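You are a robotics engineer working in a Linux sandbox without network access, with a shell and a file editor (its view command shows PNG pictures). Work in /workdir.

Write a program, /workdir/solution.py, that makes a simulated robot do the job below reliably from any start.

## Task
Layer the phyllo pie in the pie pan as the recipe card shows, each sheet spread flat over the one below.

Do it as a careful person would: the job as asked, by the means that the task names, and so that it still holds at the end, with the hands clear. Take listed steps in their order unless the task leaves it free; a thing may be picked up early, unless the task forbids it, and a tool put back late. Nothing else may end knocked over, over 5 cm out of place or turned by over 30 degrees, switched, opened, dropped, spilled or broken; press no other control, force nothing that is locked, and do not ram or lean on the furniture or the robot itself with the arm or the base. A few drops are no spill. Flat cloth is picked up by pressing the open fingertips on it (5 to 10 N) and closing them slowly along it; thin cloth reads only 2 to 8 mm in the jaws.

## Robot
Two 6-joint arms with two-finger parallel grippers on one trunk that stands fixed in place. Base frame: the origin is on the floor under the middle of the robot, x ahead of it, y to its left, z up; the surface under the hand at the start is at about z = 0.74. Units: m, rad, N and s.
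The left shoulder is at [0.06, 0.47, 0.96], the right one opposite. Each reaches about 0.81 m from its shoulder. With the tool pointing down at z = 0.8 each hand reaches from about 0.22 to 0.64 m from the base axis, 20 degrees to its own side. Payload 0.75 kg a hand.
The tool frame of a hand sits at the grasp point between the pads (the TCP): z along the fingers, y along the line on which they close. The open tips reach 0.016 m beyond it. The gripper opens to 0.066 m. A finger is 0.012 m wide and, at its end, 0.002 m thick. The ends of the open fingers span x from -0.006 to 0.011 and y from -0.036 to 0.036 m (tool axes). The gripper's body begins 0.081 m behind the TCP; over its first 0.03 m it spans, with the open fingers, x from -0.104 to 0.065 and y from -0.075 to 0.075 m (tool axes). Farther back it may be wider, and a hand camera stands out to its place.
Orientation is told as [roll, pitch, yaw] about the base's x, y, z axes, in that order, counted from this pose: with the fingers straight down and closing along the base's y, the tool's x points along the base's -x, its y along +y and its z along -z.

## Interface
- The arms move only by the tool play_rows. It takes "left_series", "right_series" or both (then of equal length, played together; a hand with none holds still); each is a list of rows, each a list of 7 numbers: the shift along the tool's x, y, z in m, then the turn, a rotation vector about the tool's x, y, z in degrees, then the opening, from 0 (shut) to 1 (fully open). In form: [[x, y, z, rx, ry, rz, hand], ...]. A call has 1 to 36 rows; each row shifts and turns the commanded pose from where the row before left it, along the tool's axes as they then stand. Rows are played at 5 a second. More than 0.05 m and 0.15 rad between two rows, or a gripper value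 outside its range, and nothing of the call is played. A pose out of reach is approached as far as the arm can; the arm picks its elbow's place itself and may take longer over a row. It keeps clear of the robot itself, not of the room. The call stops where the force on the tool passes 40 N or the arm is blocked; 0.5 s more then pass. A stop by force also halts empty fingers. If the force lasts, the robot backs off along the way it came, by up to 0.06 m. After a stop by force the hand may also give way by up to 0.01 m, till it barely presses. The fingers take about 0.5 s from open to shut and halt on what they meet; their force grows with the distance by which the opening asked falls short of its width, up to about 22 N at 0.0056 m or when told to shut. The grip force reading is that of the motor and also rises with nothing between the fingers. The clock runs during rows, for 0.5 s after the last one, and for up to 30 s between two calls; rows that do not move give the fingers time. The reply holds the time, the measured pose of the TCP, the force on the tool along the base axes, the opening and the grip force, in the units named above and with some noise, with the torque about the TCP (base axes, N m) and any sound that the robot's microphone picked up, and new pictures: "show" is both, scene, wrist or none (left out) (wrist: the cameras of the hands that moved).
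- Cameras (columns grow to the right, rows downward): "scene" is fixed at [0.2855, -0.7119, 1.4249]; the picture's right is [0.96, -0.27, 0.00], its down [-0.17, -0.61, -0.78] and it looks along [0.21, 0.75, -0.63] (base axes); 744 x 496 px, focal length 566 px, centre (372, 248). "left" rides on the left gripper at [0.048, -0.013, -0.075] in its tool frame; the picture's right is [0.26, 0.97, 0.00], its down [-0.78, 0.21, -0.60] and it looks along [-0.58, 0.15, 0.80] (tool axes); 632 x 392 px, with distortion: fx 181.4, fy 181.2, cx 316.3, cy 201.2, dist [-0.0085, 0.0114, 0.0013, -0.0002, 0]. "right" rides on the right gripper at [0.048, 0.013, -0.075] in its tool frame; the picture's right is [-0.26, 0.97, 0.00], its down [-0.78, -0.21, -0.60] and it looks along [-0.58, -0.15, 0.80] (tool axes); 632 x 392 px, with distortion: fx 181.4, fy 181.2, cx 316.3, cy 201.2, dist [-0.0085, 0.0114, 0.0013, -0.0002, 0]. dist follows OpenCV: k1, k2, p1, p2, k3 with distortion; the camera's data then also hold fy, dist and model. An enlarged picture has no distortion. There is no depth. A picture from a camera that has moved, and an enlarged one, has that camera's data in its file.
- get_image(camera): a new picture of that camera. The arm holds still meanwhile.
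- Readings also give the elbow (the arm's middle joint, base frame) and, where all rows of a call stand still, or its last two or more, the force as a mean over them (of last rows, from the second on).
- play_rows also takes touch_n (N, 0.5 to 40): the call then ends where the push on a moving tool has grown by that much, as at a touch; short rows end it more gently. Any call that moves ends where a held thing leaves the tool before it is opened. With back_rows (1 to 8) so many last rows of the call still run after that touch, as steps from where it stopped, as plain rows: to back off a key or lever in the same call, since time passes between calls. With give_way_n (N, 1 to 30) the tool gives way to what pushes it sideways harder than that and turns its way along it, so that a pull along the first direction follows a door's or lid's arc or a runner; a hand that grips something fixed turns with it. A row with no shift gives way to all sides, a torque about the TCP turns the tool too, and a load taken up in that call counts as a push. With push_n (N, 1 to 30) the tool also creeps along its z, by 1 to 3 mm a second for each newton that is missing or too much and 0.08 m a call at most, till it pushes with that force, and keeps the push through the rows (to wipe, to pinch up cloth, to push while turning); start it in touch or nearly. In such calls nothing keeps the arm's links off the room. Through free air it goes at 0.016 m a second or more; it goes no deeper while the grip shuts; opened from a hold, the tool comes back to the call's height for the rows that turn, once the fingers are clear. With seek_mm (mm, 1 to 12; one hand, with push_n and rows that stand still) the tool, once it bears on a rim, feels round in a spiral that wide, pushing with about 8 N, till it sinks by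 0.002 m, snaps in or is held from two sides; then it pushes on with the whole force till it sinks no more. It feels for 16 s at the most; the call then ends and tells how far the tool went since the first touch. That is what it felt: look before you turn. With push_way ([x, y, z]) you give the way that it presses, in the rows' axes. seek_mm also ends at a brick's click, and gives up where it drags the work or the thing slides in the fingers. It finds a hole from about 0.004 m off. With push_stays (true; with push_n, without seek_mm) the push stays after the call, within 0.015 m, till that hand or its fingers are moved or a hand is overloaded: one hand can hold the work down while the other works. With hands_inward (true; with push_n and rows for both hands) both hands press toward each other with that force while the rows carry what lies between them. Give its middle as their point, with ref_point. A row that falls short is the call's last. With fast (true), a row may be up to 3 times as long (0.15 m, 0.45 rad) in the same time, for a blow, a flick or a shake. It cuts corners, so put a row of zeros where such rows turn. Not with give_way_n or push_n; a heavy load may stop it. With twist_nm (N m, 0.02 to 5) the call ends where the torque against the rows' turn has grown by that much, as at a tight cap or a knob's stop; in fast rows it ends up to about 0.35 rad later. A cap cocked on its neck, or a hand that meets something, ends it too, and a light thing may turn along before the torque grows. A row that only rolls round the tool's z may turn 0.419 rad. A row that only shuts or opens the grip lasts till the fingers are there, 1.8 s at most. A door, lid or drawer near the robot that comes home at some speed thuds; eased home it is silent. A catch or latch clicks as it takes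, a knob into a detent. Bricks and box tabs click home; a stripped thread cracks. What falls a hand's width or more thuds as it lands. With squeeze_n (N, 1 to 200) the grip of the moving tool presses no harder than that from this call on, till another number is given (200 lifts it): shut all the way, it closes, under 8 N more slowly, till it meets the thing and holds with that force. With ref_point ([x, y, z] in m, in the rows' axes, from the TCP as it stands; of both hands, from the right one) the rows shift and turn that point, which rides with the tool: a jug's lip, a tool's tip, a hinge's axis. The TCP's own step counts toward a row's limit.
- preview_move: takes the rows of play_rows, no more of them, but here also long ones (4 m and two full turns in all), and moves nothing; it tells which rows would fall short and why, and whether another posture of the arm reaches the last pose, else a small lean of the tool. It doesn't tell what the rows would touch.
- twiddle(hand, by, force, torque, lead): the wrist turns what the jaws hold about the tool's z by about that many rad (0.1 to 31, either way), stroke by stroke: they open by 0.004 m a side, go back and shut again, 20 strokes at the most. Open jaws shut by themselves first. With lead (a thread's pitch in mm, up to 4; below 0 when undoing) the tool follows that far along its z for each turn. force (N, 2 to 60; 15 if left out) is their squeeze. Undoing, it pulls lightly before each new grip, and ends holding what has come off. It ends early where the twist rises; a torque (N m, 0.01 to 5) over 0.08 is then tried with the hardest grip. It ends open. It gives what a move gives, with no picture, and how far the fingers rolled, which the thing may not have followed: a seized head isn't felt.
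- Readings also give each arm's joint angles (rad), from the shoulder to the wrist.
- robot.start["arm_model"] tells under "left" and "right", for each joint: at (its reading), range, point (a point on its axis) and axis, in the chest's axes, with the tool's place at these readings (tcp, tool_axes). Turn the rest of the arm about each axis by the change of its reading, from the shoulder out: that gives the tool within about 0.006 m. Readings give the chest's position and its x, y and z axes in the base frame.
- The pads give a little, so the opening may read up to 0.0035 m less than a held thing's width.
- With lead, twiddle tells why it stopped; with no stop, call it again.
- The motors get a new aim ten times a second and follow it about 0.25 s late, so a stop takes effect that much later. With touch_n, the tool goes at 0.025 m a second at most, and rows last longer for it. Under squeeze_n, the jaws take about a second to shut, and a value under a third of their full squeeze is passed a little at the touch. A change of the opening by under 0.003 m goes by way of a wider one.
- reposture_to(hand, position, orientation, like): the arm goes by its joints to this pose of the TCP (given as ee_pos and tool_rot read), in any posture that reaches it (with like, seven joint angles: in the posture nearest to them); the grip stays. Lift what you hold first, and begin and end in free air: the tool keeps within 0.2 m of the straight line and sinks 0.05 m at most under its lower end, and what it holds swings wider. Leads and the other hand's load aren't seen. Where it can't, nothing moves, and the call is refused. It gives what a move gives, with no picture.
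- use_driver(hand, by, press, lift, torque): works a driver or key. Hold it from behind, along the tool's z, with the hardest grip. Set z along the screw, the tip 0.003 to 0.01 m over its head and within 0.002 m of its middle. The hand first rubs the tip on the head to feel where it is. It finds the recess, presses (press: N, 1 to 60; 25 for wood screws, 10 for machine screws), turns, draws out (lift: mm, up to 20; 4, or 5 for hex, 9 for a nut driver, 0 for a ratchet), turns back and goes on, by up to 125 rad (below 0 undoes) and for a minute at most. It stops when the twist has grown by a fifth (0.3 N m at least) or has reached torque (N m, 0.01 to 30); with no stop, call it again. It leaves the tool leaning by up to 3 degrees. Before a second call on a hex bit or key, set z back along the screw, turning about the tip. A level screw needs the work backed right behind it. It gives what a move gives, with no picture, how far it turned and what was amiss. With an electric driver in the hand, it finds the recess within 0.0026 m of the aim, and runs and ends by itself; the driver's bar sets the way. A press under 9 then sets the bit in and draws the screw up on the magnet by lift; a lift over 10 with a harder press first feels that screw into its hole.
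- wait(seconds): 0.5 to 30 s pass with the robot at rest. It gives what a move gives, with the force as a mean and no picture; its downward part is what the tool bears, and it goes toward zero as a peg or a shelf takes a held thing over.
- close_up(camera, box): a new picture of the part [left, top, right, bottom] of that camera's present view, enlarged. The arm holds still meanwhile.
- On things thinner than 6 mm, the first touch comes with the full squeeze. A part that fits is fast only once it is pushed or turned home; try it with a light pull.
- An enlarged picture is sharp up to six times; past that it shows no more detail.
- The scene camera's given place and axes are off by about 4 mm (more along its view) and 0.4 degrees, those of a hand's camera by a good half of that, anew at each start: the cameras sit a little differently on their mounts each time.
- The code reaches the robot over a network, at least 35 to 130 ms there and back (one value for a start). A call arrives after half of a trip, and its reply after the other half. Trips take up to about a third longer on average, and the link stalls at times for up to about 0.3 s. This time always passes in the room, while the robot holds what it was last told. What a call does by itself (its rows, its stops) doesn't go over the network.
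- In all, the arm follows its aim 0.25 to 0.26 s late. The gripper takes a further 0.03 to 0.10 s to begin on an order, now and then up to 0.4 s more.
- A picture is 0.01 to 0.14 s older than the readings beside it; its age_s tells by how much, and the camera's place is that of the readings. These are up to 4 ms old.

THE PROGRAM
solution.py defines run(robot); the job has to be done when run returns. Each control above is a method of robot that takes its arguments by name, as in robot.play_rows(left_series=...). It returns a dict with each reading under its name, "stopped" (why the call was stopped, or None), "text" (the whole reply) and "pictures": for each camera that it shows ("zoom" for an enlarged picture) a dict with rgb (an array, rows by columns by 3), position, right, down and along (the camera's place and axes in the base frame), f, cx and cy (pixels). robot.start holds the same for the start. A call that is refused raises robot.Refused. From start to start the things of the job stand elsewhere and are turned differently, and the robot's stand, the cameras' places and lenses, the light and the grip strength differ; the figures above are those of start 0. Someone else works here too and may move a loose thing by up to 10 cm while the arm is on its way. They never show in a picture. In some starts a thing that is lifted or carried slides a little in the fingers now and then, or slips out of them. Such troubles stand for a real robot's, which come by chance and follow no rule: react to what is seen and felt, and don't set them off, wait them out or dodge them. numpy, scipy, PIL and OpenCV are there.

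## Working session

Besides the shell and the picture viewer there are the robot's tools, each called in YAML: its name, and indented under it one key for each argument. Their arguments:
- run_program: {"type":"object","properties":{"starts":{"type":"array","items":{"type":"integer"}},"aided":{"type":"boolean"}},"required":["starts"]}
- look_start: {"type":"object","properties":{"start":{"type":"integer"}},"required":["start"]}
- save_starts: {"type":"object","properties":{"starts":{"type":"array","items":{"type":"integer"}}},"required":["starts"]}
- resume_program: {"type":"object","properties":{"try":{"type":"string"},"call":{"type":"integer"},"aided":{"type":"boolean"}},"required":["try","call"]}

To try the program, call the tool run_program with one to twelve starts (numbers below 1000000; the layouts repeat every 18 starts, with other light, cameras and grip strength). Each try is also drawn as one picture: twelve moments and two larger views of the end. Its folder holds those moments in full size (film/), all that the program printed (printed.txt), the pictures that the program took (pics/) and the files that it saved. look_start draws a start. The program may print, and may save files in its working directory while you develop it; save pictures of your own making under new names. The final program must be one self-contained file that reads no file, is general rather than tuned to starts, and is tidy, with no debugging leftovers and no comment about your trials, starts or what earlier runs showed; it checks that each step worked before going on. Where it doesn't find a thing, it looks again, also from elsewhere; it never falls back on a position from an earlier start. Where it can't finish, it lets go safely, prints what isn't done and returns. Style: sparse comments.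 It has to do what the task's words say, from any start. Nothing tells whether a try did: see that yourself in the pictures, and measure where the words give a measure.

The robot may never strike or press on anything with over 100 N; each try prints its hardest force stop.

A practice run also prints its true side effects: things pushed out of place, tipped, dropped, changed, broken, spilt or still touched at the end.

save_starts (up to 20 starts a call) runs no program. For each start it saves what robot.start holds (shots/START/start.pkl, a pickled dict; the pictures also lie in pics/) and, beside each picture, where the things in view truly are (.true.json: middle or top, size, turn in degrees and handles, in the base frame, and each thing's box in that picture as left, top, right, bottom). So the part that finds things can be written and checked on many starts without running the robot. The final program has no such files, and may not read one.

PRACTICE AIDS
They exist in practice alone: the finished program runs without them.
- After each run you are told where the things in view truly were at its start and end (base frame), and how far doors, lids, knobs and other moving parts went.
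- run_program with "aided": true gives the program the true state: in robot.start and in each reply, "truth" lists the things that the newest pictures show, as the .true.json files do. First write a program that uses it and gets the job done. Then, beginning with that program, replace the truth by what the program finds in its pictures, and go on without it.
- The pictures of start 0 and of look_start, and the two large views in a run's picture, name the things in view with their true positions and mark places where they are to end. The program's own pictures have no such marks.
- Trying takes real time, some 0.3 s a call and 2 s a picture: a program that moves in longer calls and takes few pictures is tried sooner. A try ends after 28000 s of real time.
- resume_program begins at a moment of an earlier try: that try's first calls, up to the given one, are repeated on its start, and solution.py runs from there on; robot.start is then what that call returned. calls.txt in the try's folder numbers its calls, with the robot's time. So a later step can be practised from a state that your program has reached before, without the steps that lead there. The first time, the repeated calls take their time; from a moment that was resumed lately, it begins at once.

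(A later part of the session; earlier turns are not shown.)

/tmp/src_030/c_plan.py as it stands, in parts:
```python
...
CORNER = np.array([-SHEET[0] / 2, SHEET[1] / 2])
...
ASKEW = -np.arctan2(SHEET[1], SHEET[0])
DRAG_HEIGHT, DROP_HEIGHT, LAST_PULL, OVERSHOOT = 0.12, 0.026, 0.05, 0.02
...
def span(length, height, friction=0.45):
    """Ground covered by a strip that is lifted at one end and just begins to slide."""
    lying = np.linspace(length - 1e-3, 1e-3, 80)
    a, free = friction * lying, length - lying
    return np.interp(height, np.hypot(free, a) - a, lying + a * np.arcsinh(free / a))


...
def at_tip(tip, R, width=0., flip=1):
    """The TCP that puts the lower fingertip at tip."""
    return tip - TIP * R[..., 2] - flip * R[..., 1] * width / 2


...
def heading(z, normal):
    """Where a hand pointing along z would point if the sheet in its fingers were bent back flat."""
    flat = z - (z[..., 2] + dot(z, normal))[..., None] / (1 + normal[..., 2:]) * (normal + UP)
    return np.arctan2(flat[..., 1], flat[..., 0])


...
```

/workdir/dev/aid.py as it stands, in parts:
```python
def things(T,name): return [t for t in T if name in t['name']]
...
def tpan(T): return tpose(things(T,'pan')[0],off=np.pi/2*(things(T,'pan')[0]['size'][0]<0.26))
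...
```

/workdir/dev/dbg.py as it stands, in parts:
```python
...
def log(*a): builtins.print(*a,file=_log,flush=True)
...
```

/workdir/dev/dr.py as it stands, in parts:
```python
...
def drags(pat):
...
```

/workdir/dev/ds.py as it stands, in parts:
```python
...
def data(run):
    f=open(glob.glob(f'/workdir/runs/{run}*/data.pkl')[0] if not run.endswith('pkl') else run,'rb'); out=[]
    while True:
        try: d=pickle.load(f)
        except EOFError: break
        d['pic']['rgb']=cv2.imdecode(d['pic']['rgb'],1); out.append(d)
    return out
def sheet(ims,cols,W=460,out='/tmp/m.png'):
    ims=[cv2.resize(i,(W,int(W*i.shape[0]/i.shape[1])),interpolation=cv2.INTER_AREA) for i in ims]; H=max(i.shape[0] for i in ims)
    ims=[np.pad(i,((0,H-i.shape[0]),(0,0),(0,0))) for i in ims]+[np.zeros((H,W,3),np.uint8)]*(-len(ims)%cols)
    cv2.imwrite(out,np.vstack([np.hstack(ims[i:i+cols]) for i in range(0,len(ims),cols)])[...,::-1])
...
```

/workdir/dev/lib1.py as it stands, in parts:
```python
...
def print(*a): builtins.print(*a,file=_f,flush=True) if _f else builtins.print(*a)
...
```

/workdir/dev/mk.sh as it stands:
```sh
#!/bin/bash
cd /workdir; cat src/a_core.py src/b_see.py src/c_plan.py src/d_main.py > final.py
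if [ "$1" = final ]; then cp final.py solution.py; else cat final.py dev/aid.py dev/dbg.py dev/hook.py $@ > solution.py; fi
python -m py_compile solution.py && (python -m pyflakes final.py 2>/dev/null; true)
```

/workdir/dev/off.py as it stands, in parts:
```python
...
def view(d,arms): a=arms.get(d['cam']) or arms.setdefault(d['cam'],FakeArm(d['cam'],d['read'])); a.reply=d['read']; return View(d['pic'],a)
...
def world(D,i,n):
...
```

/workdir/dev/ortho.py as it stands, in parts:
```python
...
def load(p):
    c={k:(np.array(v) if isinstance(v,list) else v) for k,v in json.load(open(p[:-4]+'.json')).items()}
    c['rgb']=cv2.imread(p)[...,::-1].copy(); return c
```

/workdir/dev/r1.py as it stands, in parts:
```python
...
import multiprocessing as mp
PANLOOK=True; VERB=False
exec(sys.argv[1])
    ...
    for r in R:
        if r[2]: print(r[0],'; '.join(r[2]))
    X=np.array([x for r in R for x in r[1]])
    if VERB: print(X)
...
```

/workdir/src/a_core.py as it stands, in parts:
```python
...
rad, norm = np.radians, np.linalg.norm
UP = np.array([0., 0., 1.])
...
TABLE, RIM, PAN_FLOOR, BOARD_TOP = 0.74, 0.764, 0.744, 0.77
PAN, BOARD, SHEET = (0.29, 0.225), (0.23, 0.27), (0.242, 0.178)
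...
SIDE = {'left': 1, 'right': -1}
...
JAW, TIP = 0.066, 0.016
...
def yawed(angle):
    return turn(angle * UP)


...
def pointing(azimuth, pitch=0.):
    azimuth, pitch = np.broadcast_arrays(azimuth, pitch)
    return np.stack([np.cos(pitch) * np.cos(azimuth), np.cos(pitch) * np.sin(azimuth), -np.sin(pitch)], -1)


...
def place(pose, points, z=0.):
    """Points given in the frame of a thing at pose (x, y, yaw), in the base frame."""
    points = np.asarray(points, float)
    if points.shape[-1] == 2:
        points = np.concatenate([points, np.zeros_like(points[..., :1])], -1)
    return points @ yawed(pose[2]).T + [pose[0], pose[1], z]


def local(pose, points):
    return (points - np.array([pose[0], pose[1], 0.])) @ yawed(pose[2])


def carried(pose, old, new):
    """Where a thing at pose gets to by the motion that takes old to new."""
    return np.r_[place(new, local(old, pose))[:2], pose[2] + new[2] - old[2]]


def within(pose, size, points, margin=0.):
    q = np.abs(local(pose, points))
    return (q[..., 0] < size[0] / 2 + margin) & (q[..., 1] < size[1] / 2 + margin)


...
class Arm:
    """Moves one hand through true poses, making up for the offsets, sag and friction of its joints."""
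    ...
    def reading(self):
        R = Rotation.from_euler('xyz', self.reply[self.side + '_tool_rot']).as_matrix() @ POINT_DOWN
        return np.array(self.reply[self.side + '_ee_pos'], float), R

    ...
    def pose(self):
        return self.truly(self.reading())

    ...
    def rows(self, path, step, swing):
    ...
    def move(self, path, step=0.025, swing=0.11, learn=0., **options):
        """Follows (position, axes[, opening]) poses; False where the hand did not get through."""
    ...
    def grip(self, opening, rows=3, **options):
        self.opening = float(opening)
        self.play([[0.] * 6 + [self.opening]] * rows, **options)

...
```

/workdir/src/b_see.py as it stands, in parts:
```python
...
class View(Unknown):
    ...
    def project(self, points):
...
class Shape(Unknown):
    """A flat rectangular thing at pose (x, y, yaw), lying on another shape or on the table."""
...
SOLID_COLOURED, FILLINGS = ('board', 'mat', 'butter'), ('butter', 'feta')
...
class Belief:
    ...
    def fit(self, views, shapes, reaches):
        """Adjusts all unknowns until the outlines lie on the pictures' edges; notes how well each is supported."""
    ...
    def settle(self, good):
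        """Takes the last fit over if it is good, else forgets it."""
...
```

View /tmp/m.png

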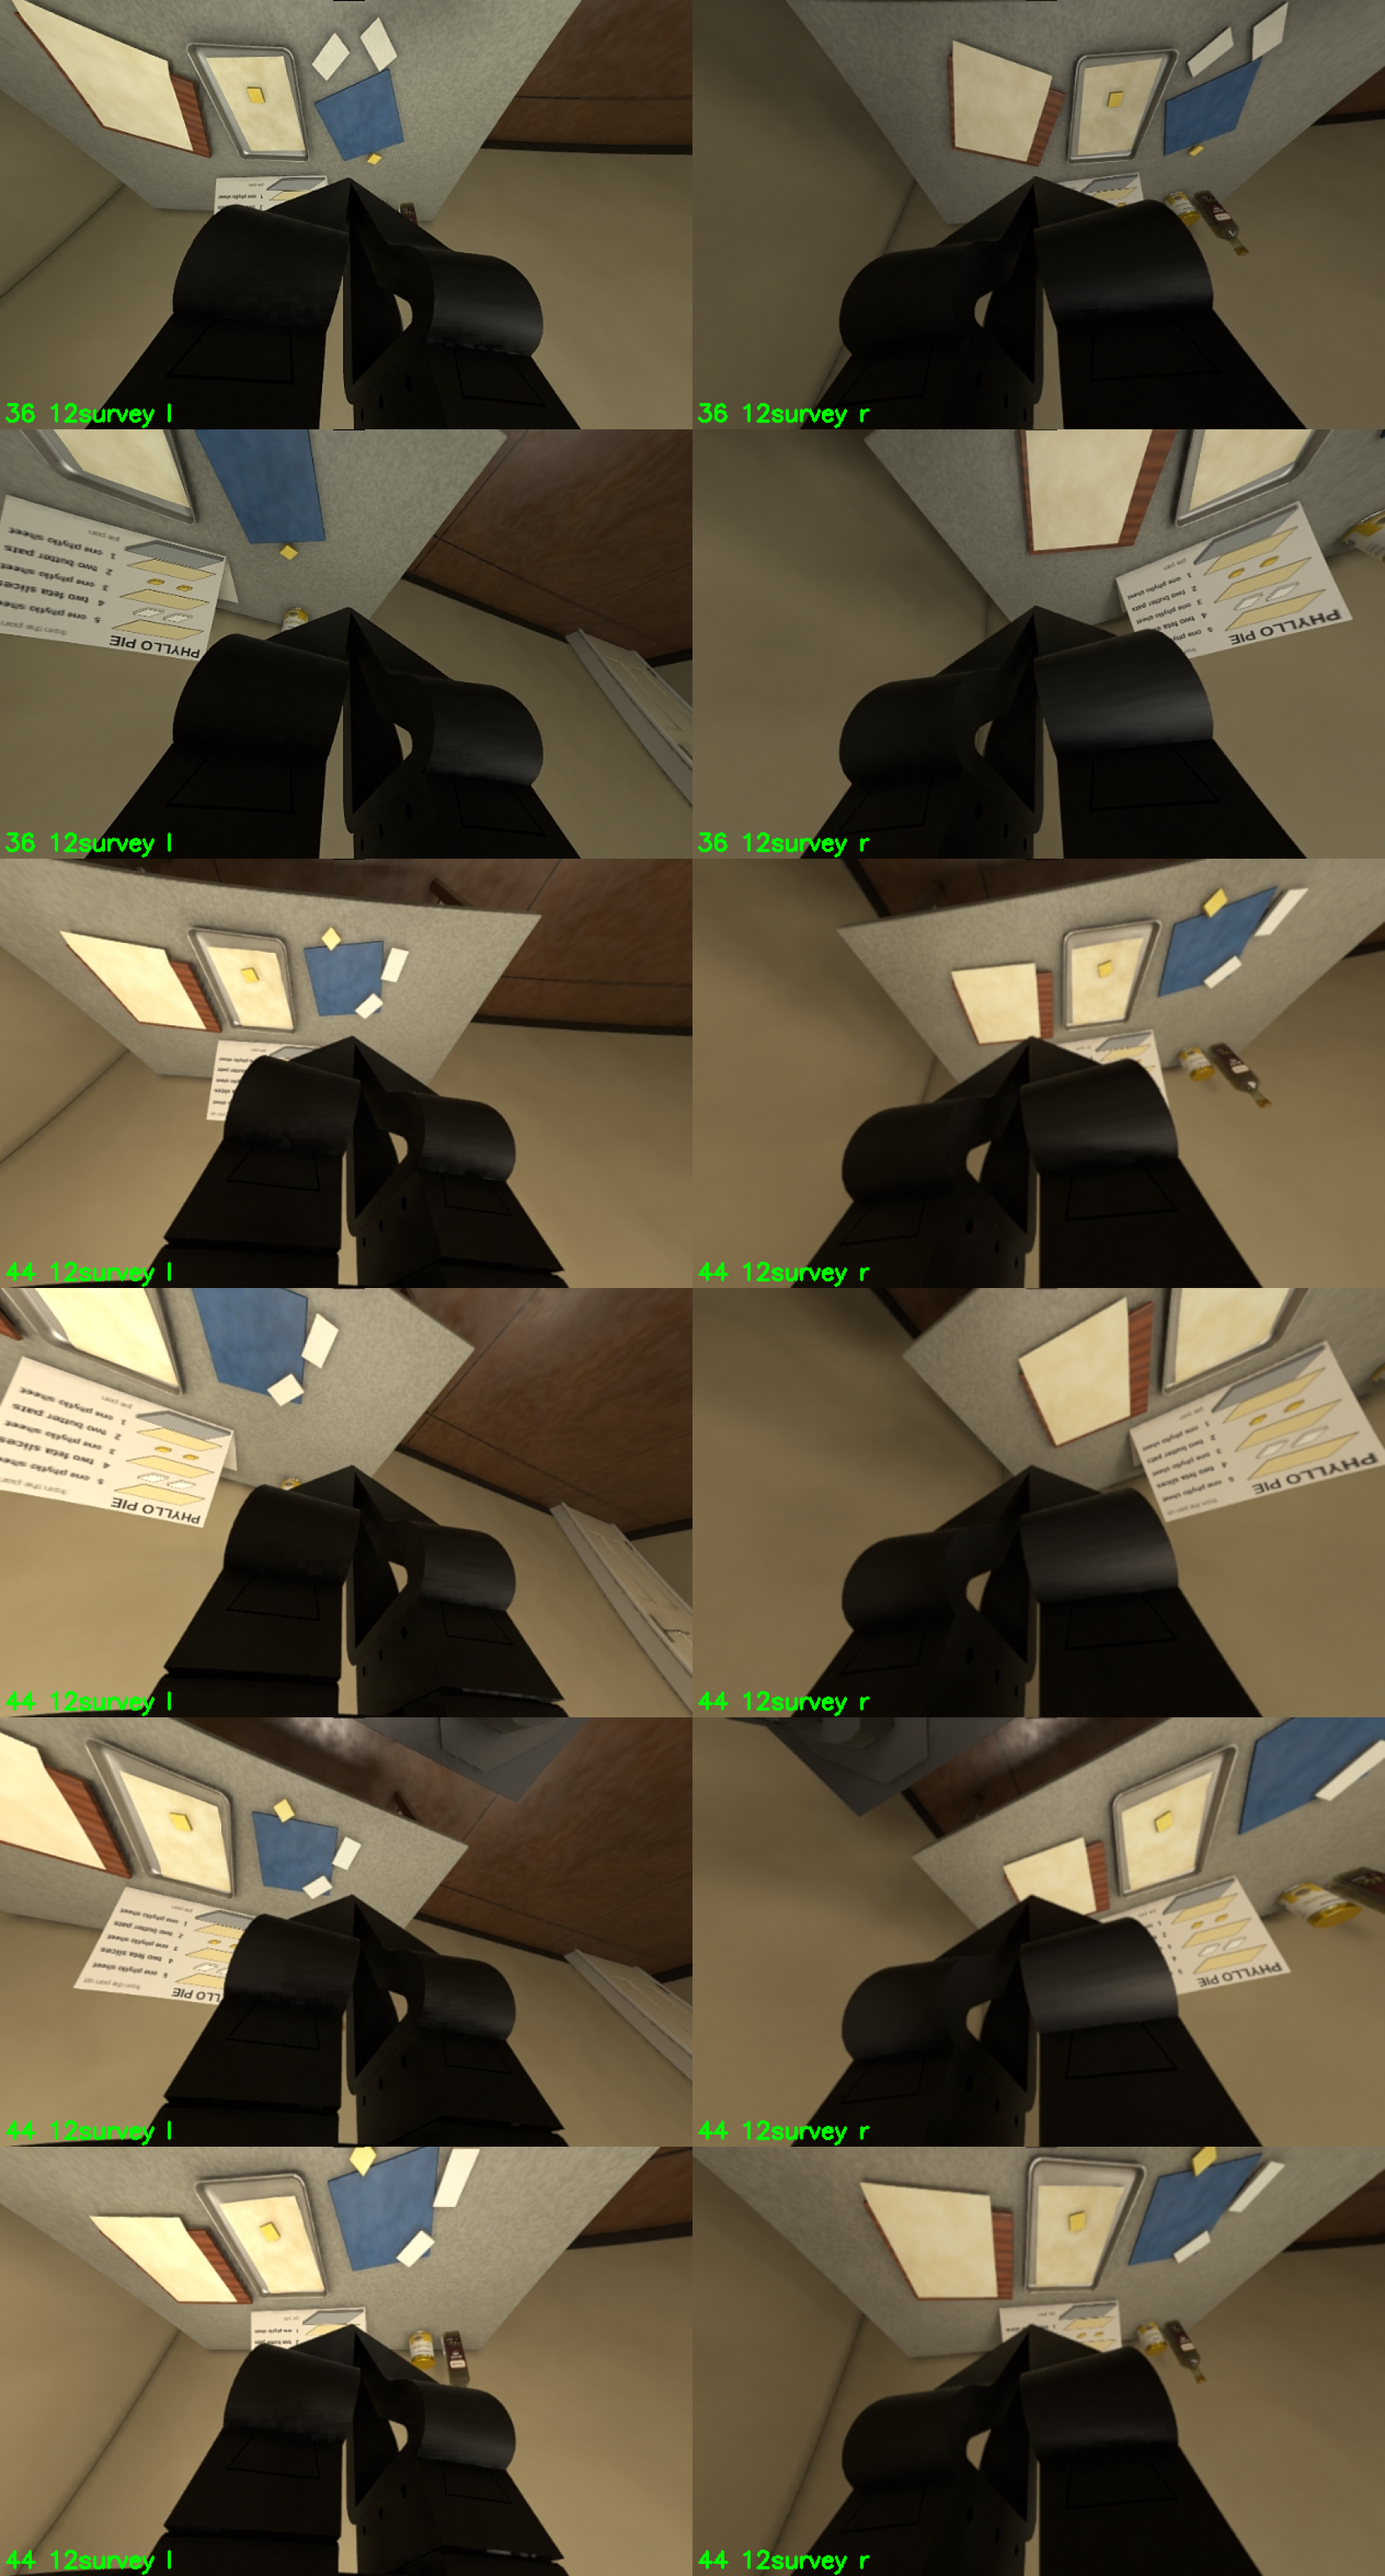

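```bash
cd /workdir && export OMP_NUM_THREADS=1 OPENBLAS_NUM_THREADS=1; sed -i "s/    X=np.array(\[x for r in R for x in r\[1\]\])/    X=np.array([x for r in R for x in r[1] if abs(x[5])<50])/; s/        if r\[2\]: print/        if r[2] and (VERB or any('BAD' in m or 'survey' in m for m in r[2])) and not QUIET: print/; s/PANLOOK=True;/PANLOOK=True; QUIET=False;/" dev/r1.py; for o in 'PANLOOK=False' 'VIEW_DOUBT=np.repeat([0.007,0.0015],3)' 'VIEW_DOUBT=np.repeat([0.02,0.003],3)' 'SHAPE_DRIFT=SHAPE_DRIFT*0.3' 'EDGE_WEIGHT=0.03'; do echo "== $o"; python dev/r1.py "QUIET=True;$o" 030 025 | cut -c1-150 | grep -v '^[tg] '; done
```

```text
== PANLOOK=False
69 drags: x y z yaw median [-0.7  0.9 -0.9  1.4] std [4.  2.2 2.2 5.2] mad [3.2 1.8 2.  2.8] time 6.0
sup pct0,5,50 [0.66 0.5  0.54] [0.68 0.66 0.69] [0.75 0.83 0.92] rel,abs [-1.68  2.65  1.36  1.9 ] [2.33 1.67 3.93 3.12]
s 73 sup [0.51 0.87 0.93] rest,change med [0.33 0.79 0.44 1.87] max [ 1.52  5.22  2.86 11.88]
f 103 sup [0.49 0.65 0.85] rest,change med [0.3  1.24 0.42 2.19] max [1.24 3.73 1.46 7.28]
== VIEW_DOUBT=np.repeat([0.007,0.0015],3)
69 drags: x y z yaw median [-0.5  1.  -0.2  1.3] std [6.2 2.  2.5 5.2] mad [3.4 2.1 2.  2.9] time 6.0
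sup pct0,5,50 [0.65 0.49 0.56] [0.68 0.65 0.69] [0.75 0.82 0.92] rel,abs [-2.07  2.22  0.52  2.06] [2.32 1.56 3.59 3.12]
p 75 sup [0.36 0.54 0.9 ] rest,change med [0.21 0.59 0.34 2.02] max [ 0.65  2.21  2.61 15.14]
s 73 sup [0.16 0.9  0.93] rest,change med [0.15 0.69 0.26 1.48] max [ 0.49  2.63  2.05 12.24]
f 103 sup [0.51 0.66 0.85] rest,change med [0.18 1.05 0.29 1.94] max [0.53 2.93 1.31 8.34]
== VIEW_DOUBT=np.repeat([0.02,0.003],3)
69 drags: x y z yaw median [-0.2  1.2 -0.5  1.2] std [5.2 2.2 2.3 5.2] mad [4.1 2.2 2.6 2.8] time 6.0
sup pct0,5,50 [0.66 0.51 0.56] [0.68 0.66 0.7 ] [0.75 0.83 0.92] rel,abs [-1.68  2.51  1.39  1.99] [2.48 1.59 3.9  3.14]
p 75 sup [0.18 0.56 0.88] rest,change med [0.61 1.41 0.87 3.22] max [ 2.44  4.75  4.1  11.53]
s 73 sup [0.56 0.87 0.93] rest,change med [0.49 1.46 0.59 2.3 ] max [ 2.48  5.96  3.62 10.88]
f 104 sup [0.53 0.62 0.84] rest,change med [0.53 2.   0.59 2.9 ] max [3.53 4.67 4.32 8.98]
== SHAPE_DRIFT=SHAPE_DRIFT*0.3
69 drags: x y z yaw median [-0.1  1.4  0.   1.2] std [5.7 2.1 2.5 5.1] mad [4.3 2.  2.4 3. ] time 6.0
sup pct0,5,50 [0.65 0.46 0.56] [0.68 0.61 0.69] [0.75 0.81 0.92] rel,abs [-1.85  2.21  0.85  2.05] [2.44 1.56 3.67 3.08]
p 75 sup [0.25 0.54 0.88] rest,change med [0.42 0.81 0.58 2.59] max [ 1.39  2.7   3.41 12.98]
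s 73 sup [0.17 0.89 0.93] rest,change med [0.31 0.89 0.42 1.57] max [ 1.7   2.73  2.75 12.25]
f 104 sup [0.53 0.64 0.85] rest,change med [0.36 1.47 0.44 2.45] max [1.28 3.87 1.54 9.29]
== EDGE_WEIGHT=0.03
69 drags: x y z yaw median [-1.1  0.9 -0.   1.4] std [6.3 2.  2.2 5.2] mad [3.2 1.7 2.1 3. ] time 6.0
sup pct0,5,50 [0.63 0.48 0.56] [0.68 0.61 0.69] [0.74 0.81 0.92] rel,abs [-2.2   1.97 -0.24  1.63] [2.32 1.57 4.26 3.14]
p 75 sup [0.33 0.55 0.88] rest,change med [0.26 0.46 0.37 1.41] max [ 0.57  1.28  2.2  10.12]
s 72 sup [0.19 0.87 0.93] rest,change med [0.18 0.57 0.28 1.06] max [ 0.69  1.71  1.68 10.37]
f 104 sup [0.47 0.6  0.84] rest,change med [0.22 0.93 0.3  1.56] max [0.68 2.05 2.36 7.38]
```

```bash
cd /workdir && export OMP_NUM_THREADS=1 OPENBLAS_NUM_THREADS=1; sed -i 's/PANLOOK=True; QUIET/PANLOOK=False; QUIET/' dev/r1.py; cat > dev/g1.py <<'E'
def GRIPLOOK(c,sheet,d,K,arm,ts):
    v=view(d,c.arms); dd=K[2]-K[3]; true=np.arctan2(dd[1],dd[0])+np.pi/2-ts[2]
    dd=K[3]-K[0]+K[2]-K[1]; true2=np.arctan2(dd[1],dd[0])-ts[2]
    c.belief.fit([v],c.room,(6,3)); best=None
    for a in rad([0,-7,7]):
        s=Shape('sheet',carried(sheet.pose,np.r_[place(sheet.pose,CORNER)[:2],0],np.r_[place(sheet.pose,CORNER)[:2],a]),c.board)
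        L=place((0,0,sheet.pose[2]),CORNER); J=np.array([[1,0,L[1]],[0,1,-L[0]],[0,0,1]]); s.spread=J@np.diag([.006,.006,.08])**2@J.T
        c.belief.fit([v],[s],(6,4,3))
        if best is None or s.support>best[0]+0.03: best=(s.support,s.pose[2]-sheet.pose[2])
    c.belief.settle(False)
    return np.degrees(true),np.degrees(true2),np.degrees(best[1]),best[0]*100
E
python dev/r1.py "QUIET=True;exec(open('dev/g1.py').read())" 030 025 | head -1; python - <<'E'
import pickle,numpy as np
R=pickle.load(open('/tmp/r1.pkl','rb'))
for r in R: print(r[0],*['[%d %d res%3.0f true %3.0f %3.0f seen %3.0f s%2.0f]'%(x[2],x[3],*x[7:]) for x in r[1]])
X=np.array([x for r in R for x in r[1] if abs(x[5])<50])
mad=lambda v:1.48*np.median(abs(v-np.median(v)))
for name,v in (('res',X[:,7]),('no look',X[:,7]+X[:,8]),('seen',X[:,7]+X[:,8]-X[:,10]),('half',X[:,7]+X[:,8]-X[:,10]/2),('err',X[:,10]-X[:,8]),('err2',X[:,10]-X[:,9])): print(name,np.median(v).round(1),v.std().round(1),mad(v).round(1))
E
```

```text
69 drags: x y z yaw median [-0.7  0.9 -0.9  1.4 -0.2  0.7 -0.2 79.5] std [4.  2.2 2.2 5.2 2.6 2.7 2.1 7.7] mad [3.2 1.8 2.  2.8 1.4 1.6 1.2 8.7] time 6.0
030_start39 [-1 1 res  9 true   0   1 seen   1 s65] [-1 1 res 16 true   0   0 seen   1 s64] [-1 1 res -0 true  -1   0 seen  -0 s69]
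030_start41 [-1 1 res  1 true  -4  -3 seen  -2 s82] [-1 1 res -6 true  -4  -3 seen  -2 s81] [-1 1 res  4 true  -3  -2 seen  -3 s90]
030_start42 [-1 1 res  0 true  -1  -0 seen  -0 s74] [1 1 res  4 true   0   1 seen  -0 s77] [1 1 res  3 true  -0   0 seen  -0 s83]
030_start43 [-1 1 res -2 true   1   1 seen   0 s83] [-1 1 res  1 true   0   1 seen   0 s87] [-1 1 res -0 true   2   4 seen   2 s78]
030_start44 [-1 1 res -0 true  -1   0 seen  -2 s72] [-1 1 res  4 true   0   1 seen   1 s69] [-1 1 res  0 true  -0   1 seen  -0 s65]
030_start46 [1 -1 res  5 true  -1  -0 seen  -2 s82] [1 -1 res  8 true  -1  -0 seen  -1 s83] [1 1 res  5 true  -3  -1 seen  -2 s66]
030_start48 [1 -1 res 10 true   0   1 seen   0 s82] [1 1 res  0 true  -1  -0 seen  -2 s83] [1 1 res  2 true   2   3 seen   2 s81]
030_start49 [1 -1 res  7 true  -1   1 seen  -0 s81] [1 1 res -0 true -11 -10 seen  -9 s67] [1 1 res -3 true  -6  -5 seen  -4 s80]
030_start50 [1 -1 res  8 true   1   2 seen  -0 s85] [1 1 res  2 true  -2  -1 seen  -0 s85] [1 1 res  1 true  -2  -1 seen  -0 s67]
030_start51 [1 1 res  1 true  -7  -6 seen  -7 s68] [-1 1 res 22 true  -0   1 seen   1 s71] [-1 1 res  2 true   6   7 seen   4 s68]
030_start52 [1 1 res  3 true   1   2 seen  -0 s84] [1 1 res -4 true  -7  -6 seen  -4 s77] [1 1 res 14 true   1   2 seen   0 s81]
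030_start53 [-1 1 res  4 true   1   2 seen   2 s85] [-1 1 res  1 true   1   1 seen  -0 s87] [-1 1 res  2 true   1   1 seen   1 s86]
025_start36 [-1 1 res  4 true   1   2 seen   1 s73] [-1 1 res  0 true   1   1 seen   1 s71] [-1 1 res  1 true   1   2 seen   1 s71]
025_start37 [1 1 res  6 true  -1   1 seen   0 s85] [1 1 res -6 true  -1  -0 seen  -0 s84] [1 1 res -4 true  -2  -2 seen  -2 s84]
025_start38 [-1 1 res -2 true  -0   1 seen   1 s72] [-1 1 res  1 true   0   1 seen   1 s73] [-1 1 res  3 true   2   3 seen   3 s71]
025_start39 [-1 -1 res -7 true  -1   0 seen  -1 s68] [-1 1 res  1 true   1   2 seen  -1 s69] [-1 1 res  2 true  -3  -2 seen  -2 s63]
025_start40 [1 1 res  6 true  -1  -0 seen  -0 s84] [1 1 res  1 true   0   1 seen  -0 s79] [1 1 res  1 true   1   2 seen   2 s80]
025_start41 [-1 1 res  2 true  -5  -4 seen  -4 s82] [-1 1 res  2 true  -5  -5 seen  -2 s89] [-1 1 res-16 true  -0   1 seen   1 s85]
025_start42 [-1 1 res -4 true  -0   1 seen   0 s75] [1 1 res  5 true   0   1 seen  -0 s84] [-1 1 res -3 true  -3  -3 seen  -2 s69]
025_start43 [-1 1 res  5 true  -0   1 seen  -0 s90] [-1 1 res  2 true  -1  -0 seen  -0 s85] [-1 1 res  1 true   1   2 seen   1 s85]
025_start44 [-1 -1 res  0 true   4   6 seen   5 s68]
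025_start45 [1 -1 res -0 true   2   3 seen   0 s75] [1 1 res  1 true  -2  -2 seen  -1 s74] [1 1 res  3 true  -3  -3 seen  -1 s67]
025_start47 [-1 1 res  3 true   1   2 seen   1 s72] [-1 1 res  0 true   1   2 seen   1 s63] [-1 -1 res  4 true   2   3 seen   1 s62]
025_start48 [1 -1 res 16 true  -1   0 seen  -1 s85] [1 1 res -2 true   1   2 seen   1 s78] [1 1 res -1 true  -1  -0 seen  -1 s85]
res 1.4 5.2 2.8
no look 1.4 6.1 4.7
seen 1.2 5.4 3.4
half 1.2 5.7 4.1
err 0.3 1.0 0.7
err2 -0.7 1.2 0.8
```

```bash
cd /workdir && cat > dev/v1.py <<'E'
exec(open('/workdir/dev/dr.py').read().split("if __name__")[0])
ims=[]
for a in sys.argv[1:]:
    run,i,ks=a.split('/'); D=data(run); n=int(run.split('start')[1]); tag=sorted({d['tag'] for d in D if 'drag' in d['tag']})[int(i)]
    P=[d for d in D if d['tag']==tag]
    for k in ks:
        d=P[int(k)]; v=view(d,{}); pan=tpan(world(D,0,n)); uv=v.project(place(pan,np.array(PAN)/2*[(1,1),(1,-1),(-1,1),(-1,-1)],RIM)); c=uv.mean(0).astype(int)
        im=np.pad(d['pic']['rgb'],((100,100),(100,100),(0,0)))[c[1]+100-60:c[1]+100+60,c[0]+100-70:c[0]+100+70]
        ims.append(lab(cv2.resize(im,None,fx=3,fy=3,interpolation=cv2.INTER_CUBIC),a[9:]+k))
mont(ims,4,330)
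E
python dev/v1.py 030_start51/1/24 030_start44/2/24 030_start48/1/24 030_start48/2/34
```

```text
(no output)
```

View /tmp/m.png

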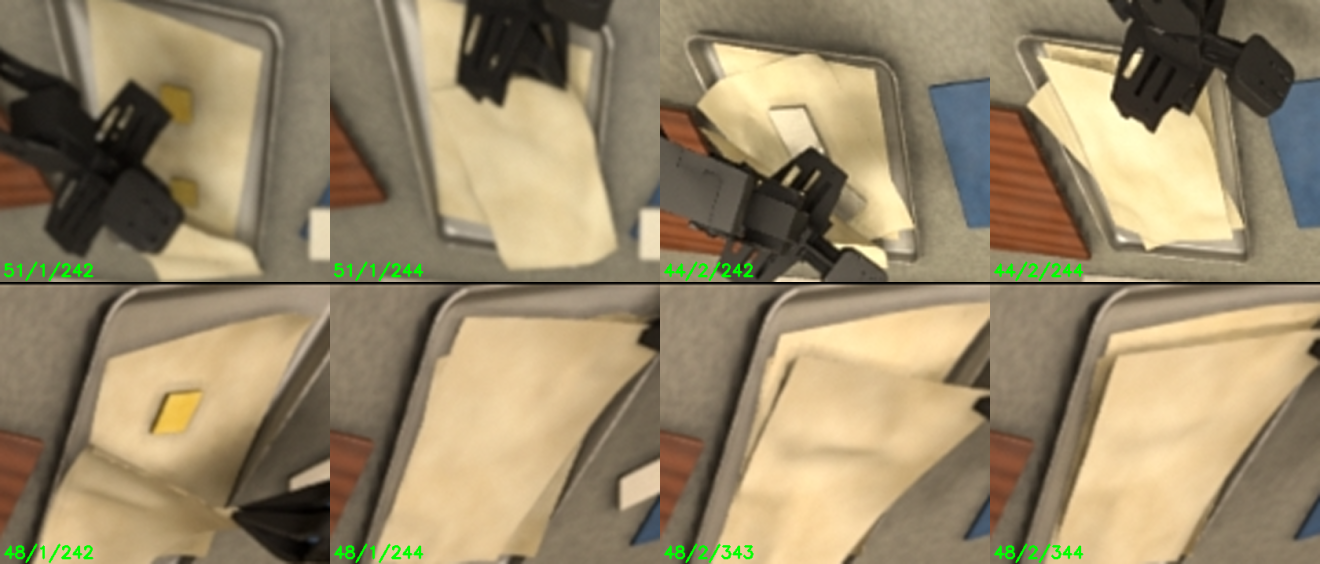

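```bash
cd /workdir && cat > dev/d8.py <<'E'
exec(open('/workdir/dev/dr.py').read().split("if __name__")[0])
R=pickle.load(open('/tmp/r1.pkl','rb')); rows=[]
for r in R:
    DR=drags(r[0])
    for x in r[1]:
        if abs(x[5])>50: continue
        d=DR[x[1]]; P=d['plan']; g,e=d['rec'][0],d['rec'][4]; K0=g['K']; dd=K0[2]-K0[3]; y0=np.arctan2(dd[1],dd[0])+np.pi/2
        pit=lambda r:np.degrees(np.arcsin(-r['R'][2,2])); az=lambda r:np.degrees(np.arctan2(r['R'][1,2],r['R'][0,2]))
        h=lambda r:heading(r['R'][:,2],-P.flip*r['R'][:,1]); tilt=lambda r:np.degrees(np.arccos(-P.flip*r['R'][2,1]))
        rows.append((int(r[0][:3]),x[0],x[1],x[2],x[3],np.degrees(h(g)-y0),pit(g),pit(e),az(g)-np.degrees(y0),az(e)-np.degrees(d['pan'][2]),tilt(g),tilt(e),np.degrees(d['pan'][2]-y0),d['rec'][0]['w']*1e4,x[7]+x[8],x[7]))
X=np.array(rows); X=X[np.lexsort((X[:,5],X[:,4],X[:,3]))]
print('run n i side flip  sk pg pe azg aze tg te turn w res+true res')
for x in X:
    if x[4]<0 or abs(x[-1])>4.5: print(*['%4d'%round(v) for v in x])
for side in(1,-1):
    m=(X[:,3]==side)&(X[:,4]>0); print(side,'mean',X[m,5:].mean(0),'\n corr',np.array([np.corrcoef(X[m,k],X[m,-1].clip(-7,7))[0,1] for k in range(5,14)])*100)
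E
python dev/d8.py
```

```text
run n i side flip  sk pg pe azg aze tg te turn w res+true res
  25   39    0   -1   -1  -16   40   40  -11  -10   43   42  -16   12   -8   -7
  25   44    0   -1   -1  -13   41   41   -7   -4   44   44   -2   15    5    0
  25   47    2   -1   -1  -10   30   40   -4    3   35   44  -15   11    6    4
  25   41    2   -1    1  -37   73   51  -36  -25   73   51   -3   14  -16  -16
  25   43    0   -1    1  -12   51   65   -2    8   54   68  -11   16    5    5
  30   39    0   -1    1  -12   40   41   -5   -3   44   44  -18   16    9    9
  30   41    1   -1    1   -2   73   35   41    0   81   40    0   17  -10   -6
  30   51    1   -1    1   19   65   35   62   30   79   46  -16   15   21   22
  30   48    0    1   -1  -35   52   73  -34  -32   52   73   14   19   11   10
  25   48    0    1   -1  -34   51   73  -33  -34   51   73   15   15   15   16
  30   49    0    1   -1  -21   40   51  -17  -14   42   52  -19   17    6    7
  25   45    0    1   -1  -16   46   45   -9   -7   48   47   13   13    1    0
  30   50    0    1   -1  -15   40   40   -9   -9   43   42   -1   17    9    8
  30   46    1    1   -1   -5   31   35    0    1   36   40   15   17    7    8
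  30   46    0    1   -1    2   30   40    8   10   37   46   15   10    5    5
  30   52    2    1    1  -68   46   31  -77  -69   49   35    1   14   15   14
  25   37    1    1    1  -66   40   45  -73  -74   45   49    9   15   -7   -6
  25   40    0    1    1  -64   45   40  -73  -72   49   44   -8   16    5    6
  25   37    0    1    1  -57   51   41  -65  -65   54   43    8   17    5    6
  30   46    2    1    1  -51   35   40  -55  -63   37   42   16   16    3    5
  25   42    1    1    1  -34   41   65  -33  -34   41   65   25   15    5    5
1 mean [-60.8  42.7  38.9 -68.3 -68.4  46.4  42.4   6.7  15.2  -0.2   1.6] 
 corr [22.8  3.7 25.1 25.6 36.6 -7.3 18.7 12.6 51.8]
-1 mean [-10.4  46.3  45.3   2.3   0.   50.5  49.   -0.8  15.4   0.9   1.2] 
 corr [ 13.9   0.3 -28.4  15.4   2.4   3.  -25.5 -32.7  -8.1]
```

```bash
cd /workdir && for r in 030_start48 030_start51 030_start52; do echo $r; grep drag runs/$r/rows.txt | cut -c1-90 | awk '{print $1,$2,$3,$4,$5,$(NF-4)}' | tr '\n' ';'; echo; done; sed -n 20,34p runs/030_start48/calls.txt | cut -c1-120
```

```text
030_start48
19 06drag l 14 t28.4 1.9;21 06drag l 16 t32.4 1.9;23 06drag l 11 t35.3 1.9;25 06drag l 4 t36.8 1.9;27 06drag l 6 t38.8 19.6;29 06drag l 7 t41.0 19.6;89 22drag l 16 t150.5 1.7;91 22drag l 17 t154.8 1.7;93 22drag l 11 t157.8 1.7;95 22drag l 4 t159.5 1.7;97 22drag l 6 t161.4 20.2;99 22drag l 7 t163.7 20.2;157 38drag l 17 t265.1 1.6;159 38drag l 19 t269.7 1.6;161 38drag l 11 t272.6 1.6;163 38drag l 4 t274.1 1.6;165 38drag l 6 t276.2 19.9;167 38drag l 7 t278.4 19.9;
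030_start51
19 06drag l 24 t31.2 1.6;21 06drag l 14 t34.7 1.6;23 06drag l 11 t37.5 1.6;25 06drag l 4 t39.0 1.6;27 06drag l 6 t41.0 19.7;29 06drag l 7 t43.1 19.7;85 22drag r 24 t140.0 1.5;87 22drag r 17 t144.1 1.5;89 22drag r 11 t147.0 1.5;91 22drag r 4 t148.5 1.5;93 22drag r 6 t150.4 19.6;95 22drag r 7 t152.5 19.6;151 38drag r 25 t250.2 1.5;153 38drag r 17 t254.4 1.5;155 38drag r 11 t257.3 1.5;157 38drag r 4 t258.8 1.5;159 38drag r 6 t260.7 19.5;161 38drag r 7 t262.8 19.5;
030_start52
19 06drag l 18 t30.7 2.0;21 06drag l 17 t34.8 2.0;23 06drag l 12 t37.9 2.0;25 06drag l 4 t39.6 2.0;27 06drag l 6 t41.5 19.4;29 06drag l 7 t43.8 19.4;140 31drag l 20 t216.1 0.7;142 31drag l 19 t220.9 0.6;144 31drag l 12 t224.0 0.6;146 31drag l 4 t225.6 0.6;148 31drag l 6 t227.5 19.1;150 31drag l 7 t229.7 19.1;310 66drag l 22 t453.5 1.4;312 66drag l 20 t458.2 1.4;314 66drag l 13 t461.6 1.4;316 66drag l 5 t463.3 1.4;318 66drag l 6 t465.2 19.4;320 66drag l 7 t467.4 19.4;
20 28.5 s get_image
21 32.4 s play_rows
22 32.5 s get_image
23 35.3 s play_rows
24 35.4 s get_image
25 36.8 s play_rows
26 37.0 s get_image
27 38.8 s play_rows
28 38.9 s get_image
29 41.0 s play_rows
30 41.0 s get_image
31 43.3 s reposture_to
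32 44.9 s play_rows
33 45.0 s get_image
34 45.1 s get_image
```

```bash
cd /workdir && cat > dev/res.py <<'E'

def _run(robot):
    side=[s for s in SIDE if 0.0004<robot.start[s+'_width']<0.01][0]; other='left' if side=='right' else 'right'
    arm=Arm(robot,side); arm.opening=0.; mem={}
    arm.aim=lambda p,R,q,lift:(p,R,q,lift)
    M=np.array([CORNER*(1,1),CORNER*(1,-1),-CORNER,CORNER*(-1,1)])
    def rigid(K): P=K[:,:2]-K[:,:2].mean(0); return np.r_[K[:,:2].mean(0)*1e3,np.degrees(np.arctan2((M[:,0]*P[:,1]-M[:,1]*P[:,0]).sum(),(M*P).sum()))].round().astype(int).tolist()
    def state(t):
        T=robot.get_image(camera=other).get('truth',[]); pan=mem.setdefault('pan',things(T,'pan') and tpan(T))
        S=sorted([t for t in things(T,'sheet') if within(pan,PAN,np.array(t['centre']))],key=lambda t:-t['own_corners'][0][2])
        F=[(local(pan,np.array(t['centre']))[:2]*1e3).round().astype(int).tolist() for k in FILLINGS for t in things(T,k) if 'centre' in t and within(pan,PAN,np.array(t['centre']))]
        K=local(pan,np.array(S[0]['own_corners']))
        log(t,[rigid(local(pan,np.array(t['own_corners']))) for t in S],'z',((K[:,2]-.744)*1e3).round().astype(int),'open %.2f'%S[0]['lies_open'],F,'w%.1f'%(arm.width*1e3))
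    state('start'); pan=mem['pan']; p0,R0=arm.reading(); tip0=p0+TIP*R0[:,2]; arm.grip(0,2,squeeze_n=200)
    def to(yaw=0,h=0,ahead=0,left=0):
        R=yawed(rad(yaw))@R0; back=span(0.276,DROP_HEIGHT)-span(0.276,DROP_HEIGHT+h)-ahead
        return at_tip(tip0+h*UP+back*pointing(pan[2]+ASKEW)+left*pointing(pan[2]+ASKEW+np.pi/2),R),R
    def go(t,*P): arm.move(list(P),step=0.012,swing=0.07); state(t)
    go('turn-10',to(-10)); go('turn-20',to(-20)); go('turn0',to(0)); go('turn+10',to(10)); go('turn0',to(0))
    go('lift',to(0,.04)); go('turn-10',to(-10,.04)); go('down',to(-10))
    go('lift',to(-10,.05),to(-10,.1)); go('turn0',to(0,.1)); go('down',to(0,.05),to(0))
    go('lift',to(0,.05),to(0,.1)); go('turn-20',to(-20,.1)); go('down',to(-20,.05),to(-20)); go('turn-10',to(-10))
E
dev/mk.sh dev/res.py
```

```text
(no output)
```

resume_program:
  try: "030_start48"
  call: 25
  aided: true

```text
start 48: the program ran to its end; ended at 66 s after 32 calls; force stops 0; side effects: pie sheet is still touched; picture: runs/035_start48/film.png
truly, at the start (base frame, m): half phyllo sheet middle [0.41, -0.205, 0.77], its own corners [[0.315, -0.09, 0.763], [0.271, -0.262, 0.763], [0.505, -0.321, 0.77], [0.549, -0.149, 0.77]], 100% lying open; half phyllo sheet middle [0.418, -0.171, 0.77], its own corners [[0.324, -0.056, 0.762], [0.28, -0.228, 0.763], [0.514, -0.287, 0.771], [0.558, -0.115, 0.77]], 100% lying open; half phyllo sheet middle [0.427, -0.137, 0.77], its own corners [[0.332, -0.022, 0.762], [0.288, -0.194, 0.764], [0.523, -0.254, 0.771], [0.566, -0.081, 0.77]], 100% lying open; butter pat middle [0.361, 0.54, 0.753], turned -16.0 degrees; butter pat middle [0.265, 0.289, 0.745], turned -98.0 degrees; feta slice middle [0.438, 0.557, 0.753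], turned 153.0 degrees; feta slice middle [0.423, 0.345, 0.751], turned -144.0 degrees; pie pan middle [0.4, 0.123, 0.752], turned 90.0 degrees; dough board middle [0.438, -0.176, 0.755], turned -104.0 degrees; filling board middle [0.398, 0.458, 0.744], turned -76.0 degrees; recipe card middle [0.726, 0.161, 0.873], turned -84.0 degrees
truly, at the end (base frame, m): half phyllo sheet middle [0.41, -0.205, 0.77], its own corners [[0.315, -0.089, 0.762], [0.271, -0.262, 0.763], [0.505, -0.321, 0.77], [0.549, -0.149, 0.77]], 100% lying open; half phyllo sheet middle [0.418, -0.171, 0.77], its own corners [[0.324, -0.055, 0.761], [0.28, -0.228, 0.763], [0.514, -0.287, 0.771], [0.558, -0.115, 0.77]], 100% lying open; half phyllo sheet middle [0.385, 0.116, 0.748], its own corners [[0.293, 0.193, 0.789], [0.26, 0.041, 0.754], [0.498, 0.019, 0.744], [0.511, 0.196, 0.745]], 100% lying open; butter pat middle [0.361, 0.54, 0.753], turned -16.0 degrees; butter pat middle [0.265, 0.289, 0.745], turned -98.0 degrees; feta slice middle [0.438, 0.557, 0.753], turned 153.0 degrees; feta slice middle [0.423, 0.345, 0.751], turned -144.0 degrees; pie pan middle [0.4, 0.123, 0.752], turned 90.0 degrees; filling board middle [0.398, 0.458, 0.744], turned -76.0 degrees; dough board middle [0.438, -0.176, 0.755], turned -104.0 degrees; recipe card middle [0.726, 0.161, 0.873], turned -84.0 degrees
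```

resume_program:
  try: "030_start51"
  call: 91
  aided: true

```text
start 51: the program ran to its end; ended at 177 s after 32 calls; force stops 0; side effects: pie sheet is still touched; picture: runs/036_start51/film.png
truly, at the start (base frame, m): half phyllo sheet middle [0.429, -0.299, 0.77], its own corners [[0.291, -0.24, 0.763], [0.333, -0.413, 0.763], [0.568, -0.357, 0.77], [0.526, -0.184, 0.77]], 100% lying open; half phyllo sheet middle [0.421, -0.265, 0.77], its own corners [[0.284, -0.206, 0.762], [0.324, -0.379, 0.763], [0.56, -0.323, 0.771], [0.518, -0.15, 0.77]], 100% lying open; half phyllo sheet middle [0.413, -0.231, 0.77], its own corners [[0.275, -0.172, 0.762], [0.316, -0.345, 0.764], [0.552, -0.289, 0.771], [0.51, -0.116, 0.77]], 100% lying open; butter pat middle [0.603, 0.35, 0.751], turned 75.0 degrees; butter pat middle [0.307, 0.343, 0.745], turned -123.0 degrees; feta slice middle [0.409, 0.363, 0.753], turned 157.0 degrees; feta slice middle [0.528, 0.264, 0.753], turned 94.0 degrees; pie pan middle [0.444, 0.071, 0.752], turned -94.0 degrees; dough board middle [0.44, -0.26, 0.755], turned -77.0 degrees; filling board middle [0.489, 0.357, 0.744], turned -115.0 degrees
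truly, at the end (base frame, m): half phyllo sheet middle [0.425, -0.297, 0.769], its own corners [[0.291, -0.238, 0.753], [0.332, -0.412, 0.755], [0.564, -0.355, 0.77], [0.522, -0.182, 0.77]], 100% lying open; half phyllo sheet middle [0.462, 0.075, 0.752], its own corners [[0.346, 0.15, 0.786], [0.344, -0.017, 0.747], [0.58, -0.008, 0.762], [0.579, 0.167, 0.744]], 100% lying open; half phyllo sheet middle [0.439, 0.066, 0.744], its own corners [[0.334, 0.174, 0.749], [0.303, 0.0, 0.744], [0.543, -0.043, 0.746], [0.574, 0.133, 0.744]], 100% lying open; feta slice middle [0.411, 0.364, 0.753], turned 158.0 degrees; feta slice middle [0.533, 0.268, 0.753], turned 95.0 degrees; pie pan middle [0.444, 0.071, 0.752], turned -94.0 degrees; filling board middle [0.492, 0.36, 0.744], turned -113.0 degrees; dough board middle [0.44, -0.26, 0.755], turned -77.0 degrees; recipe card middle [0.767, 0.033, 0.873], turned -90.0 degrees
```

```bash
cd /workdir && cat runs/035*/log.txt runs/036*/log.txt
```

```text
start [[10, 19, 13]] z [44  0 14 21] open 1.00 [] w1.6
turn-10 [[6, 6, 8]] z [44  0  0 19] open 1.00 [] w1.3
turn-20 [[-4, -6, 0]] z [44  0  0 10] open 0.99 [] w1.3
turn0 [[-5, -8, -2]] z [44  0  0  0] open 1.00 [] w1.3
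turn+10 [[-4, -8, -2]] z [45  0  0  0] open 1.00 [] w1.3
turn0 [[-2, -10, -1]] z [44  0  0  0] open 1.00 [] w1.3
lift [[3, -11, -2]] z [76  0  0  0] open 0.97 [] w1.3
turn-10 [[4, -11, -1]] z [78  0  0  0] open 0.97 [] w1.3
down [[-1, -9, -1]] z [48  0  0  0] open 1.00 [] w1.3
lift [[14, -18, -4]] z [135  12   1   0] open 0.82 [] w1.3
turn0 [[13, -12, -6]] z [138   0   0   0] open 0.81 [] w1.3
down [[9, 26, 10]] z [48  0  0 46] open 0.82 [] w1.3
lift [[12, -17, -5]] z [136   7   0   0] open 0.82 [] w1.3
turn-20 [[5, -16, -6]] z [136  16   0   0] open 0.79 [] w1.3
down [[-9, -12, -4]] z [46  9  0  0] open 0.99 [] w1.3
turn-10 [[-10, -11, -4]] z [45 10  0  1] open 1.00 [] w1.3
end t 66
start [[36, 32, 19], [-5, -5, -6]] z [46  5 14 -3] open 1.00 [[53, 4], [-52, 1]] w1.8
turn-10 [[30, 28, 19], [-5, -5, -6]] z [46 10 19 -3] open 1.00 [[53, 4], [-52, 1]] w1.4
turn-20 [[25, 17, 24], [-5, -5, -6]] z [49 22 28 26] open 0.99 [[53, 4], [-52, 1]] w1.4
turn0 [[29, 28, 18], [-5, -6, -6]] z [29  2 37 46] open 0.95 [[53, 4], [-52, 1]] w1.4
turn+10 [[28, 26, 15], [-5, -5, -6]] z [29  5 34 42] open 0.95 [[53, 4], [-52, 1]] w1.4
turn0 [[26, 26, 13], [-5, -5, -6]] z [46  7 29 41] open 0.95 [[53, 4], [-52, 1]] w1.4
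lift [[31, 21, 15], [-5, -5, -6]] z [70 12 34 37] open 0.90 [[53, 4], [-52, 1]] w1.4
turn-10 [[30, 22, 15], [-5, -5, -6]] z [84  7 32 35] open 0.93 [[53, 4], [-52, 1]] w1.4
down [[25, 21, 15], [-5, -5, -6]] z [46  7 29 34] open 0.97 [[53, 4], [-52, 1]] w1.4
lift [[36, 5, 17], [-5, -5, -6]] z [127  29  28  29] open 0.79 [[53, 4], [-52, 1]] w1.4
turn0 [[36, 5, 18], [-5, -5, -6]] z [128  32  28  29] open 0.77 [[53, 4], [-52, 1]] w1.4
down [[26, 19, 10], [-5, -5, -6]] z [45  9 28 30] open 0.97 [[53, 4], [-52, 1]] w1.4
lift [[37, 4, 18], [-5, -5, -6]] z [128  33  31  31] open 0.79 [[53, 4], [-52, 1]] w1.4
turn-20 [[27, -5, 13], [-5, -5, -6]] z [143  61  14  22] open 0.78 [[53, 4], [-52, 1]] w1.4
down [[15, -16, 8], [-5, -5, -6]] z [52 26 15  0] open 0.98 [[53, 4], [-52, 1]] w1.4
turn-10 [[18, 4, 6], [-5, -5, -6]] z [42  1 18  0] open 1.00 [[53, 4], [-52, 1]] w1.4
end t 177
```

```bash
cd /workdir && cat > dev/d9.py <<'E'
exec(open('/workdir/dev/dr.py').read().split("if __name__")[0])
R=pickle.load(open('/tmp/r1.pkl','rb')); rows=[]
for r in R:
    DR=drags(r[0])
    for x in r[1]:
        if abs(x[5])>50: continue
        d=DR[x[1]]; pan=tpan(d['T']); K=[local(pan,q['K'])*1e3 if q['K'] is not None else np.zeros((4,3)) for q in d['rec']]; dd=K[0][2]-K[0][3]
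        rows.append((int(r[0][:3]),x[0],x[1],x[2],x[3],*K[0][2,:2],np.degrees(np.arctan2(dd[1],dd[0]))+90,*K[2][2,:2],*K[3][2,:2],*K[5][2,:2],*K[5][0,:2],x[7]))
X=np.array(rows); X=X[np.argsort(X[:,-1])]
print(' run    n    i side flip  C0x  C0y yaw0  C8x  C8y C12x C12y  Cex  Cey  Aex  Aey res')
for x in X[[*range(9),*range(12,50,6),*range(-16,0)]]: print(*['%4d'%round(v) for v in x])
print(np.array([np.corrcoef(X[:,k],X[:,-1].clip(-8,8))[0,1] for k in range(X.shape[1]-1)])*100)
E
python dev/d9.py
```

```text
 run    n    i side flip  C0x  C0y yaw0  C8x  C8y C12x C12y  Cex  Cey  Aex  Aey res
  25   41    2   -1    1   30 -397    1  187 -125  147  -99  118 -106  -97   95  -16
  25   39    0   -1   -1  107 -339   14   11 -182   40 -159   95 -110 -114   97   -7
  25   37    1    1    1  100 -411   -9  121 -137  116 -107  113  -95 -111  104   -6
  30   41    1   -1    1   18 -377   -3   28 -215   72 -145   99 -117 -101   98   -6
  25   42    0   -1    1  107 -416  -24  112 -140  121  -99  109  -97 -132   83   -4
  30   52    1    1    1   21 -434   -9   18 -169   42 -165   53 -154 -125   79   -4
  25   37    2    1    1   94 -450  -10   94 -154   99 -125  110 -100 -106  102   -4
  25   42    2   -1    1   69 -480  -27  118 -144  123 -100   98  -94 -129   95   -3
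  30   49    2    1    1  181 -416   11   48 -172   93 -119   96 -115 -110   95   -3
  25   48    2    1    1  102 -442  -15  138 -137  138  -88  116  -90 -111   91   -1
  30   48    1    1    1  106 -411  -16  133 -120  119 -100  115  -91 -116   95    0
  25   36    2   -1    1   45 -444  -18  158 -118  140  -86  123  -76 -120   92    1
  30   51    0    1    1  120 -385   10   78 -169  105 -113  105 -106 -118   94    1
  30   48    2    1    1  109 -436  -12  121 -139  138  -78  135  -63 -119   91    2
  30   50    1    1    1   95 -399   -1   96 -144  112 -101  107  -96 -128   88    2
  30   52    0    1    1   38 -370   -1   92 -136  103 -100   93  -92 -145   77    3
  30   44    1   -1    1  146 -370   -2  139 -101  137  -71  126  -78 -129   80    4
  30   41    2   -1    1   22 -408   -2  174 -139  156  -77  138  -75 -105   94    4
  25   43    0   -1    1  116 -356   11  190  -97  145  -69  131  -71 -121   80    5
  25   42    1    1    1   93 -446  -24  121 -122  124  -78  114  -71 -135   94    5
  30   46    2    1    1   69 -467  -15  109 -147  125  -89  112  -85 -128   88    5
  30   46    0    1   -1   97 -396  -13  149 -112  122  -80  120  -78 -138   78    5
  25   40    0    1    1  128 -341    8  149 -111  138  -81  131  -70 -120   96    6
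  25   37    0    1    1  100 -377   -9  107 -156  128  -91  139  -63 -119   91    6
  30   49    0    1   -1  178 -325   19  195 -104  151  -68  146  -71 -109   72    7
  30   50    0    1   -1  109 -359    3  127 -152  120  -94  134  -71 -135   63    8
  30   46    1    1   -1   88 -429  -13  128 -115  129  -73  126  -64 -137   76    8
  30   39    0   -1    1  108 -333   16  199 -115  152  -68  146  -59 -112   78    9
  30   48    0    1   -1  124 -368  -14  141 -117  139  -70  139  -47 -126   72   10
  30   52    2    1    1   35 -438   -1  128 -151  114  -82  104  -63 -149   84   14
  25   48    0    1   -1  122 -373  -15  171 -118  142   -6  111  -49 -127   68   16
  30   51    1   -1    1  139 -385   16  222  -47  195   -2  175   -9 -109   75   22
[ 23.2  25.4 -17.8  20.9 -27.1  12.3  12.1   5.2  40.   35.7  48.9  63.8  51.4  67.5 -36.2 -52. ]
```

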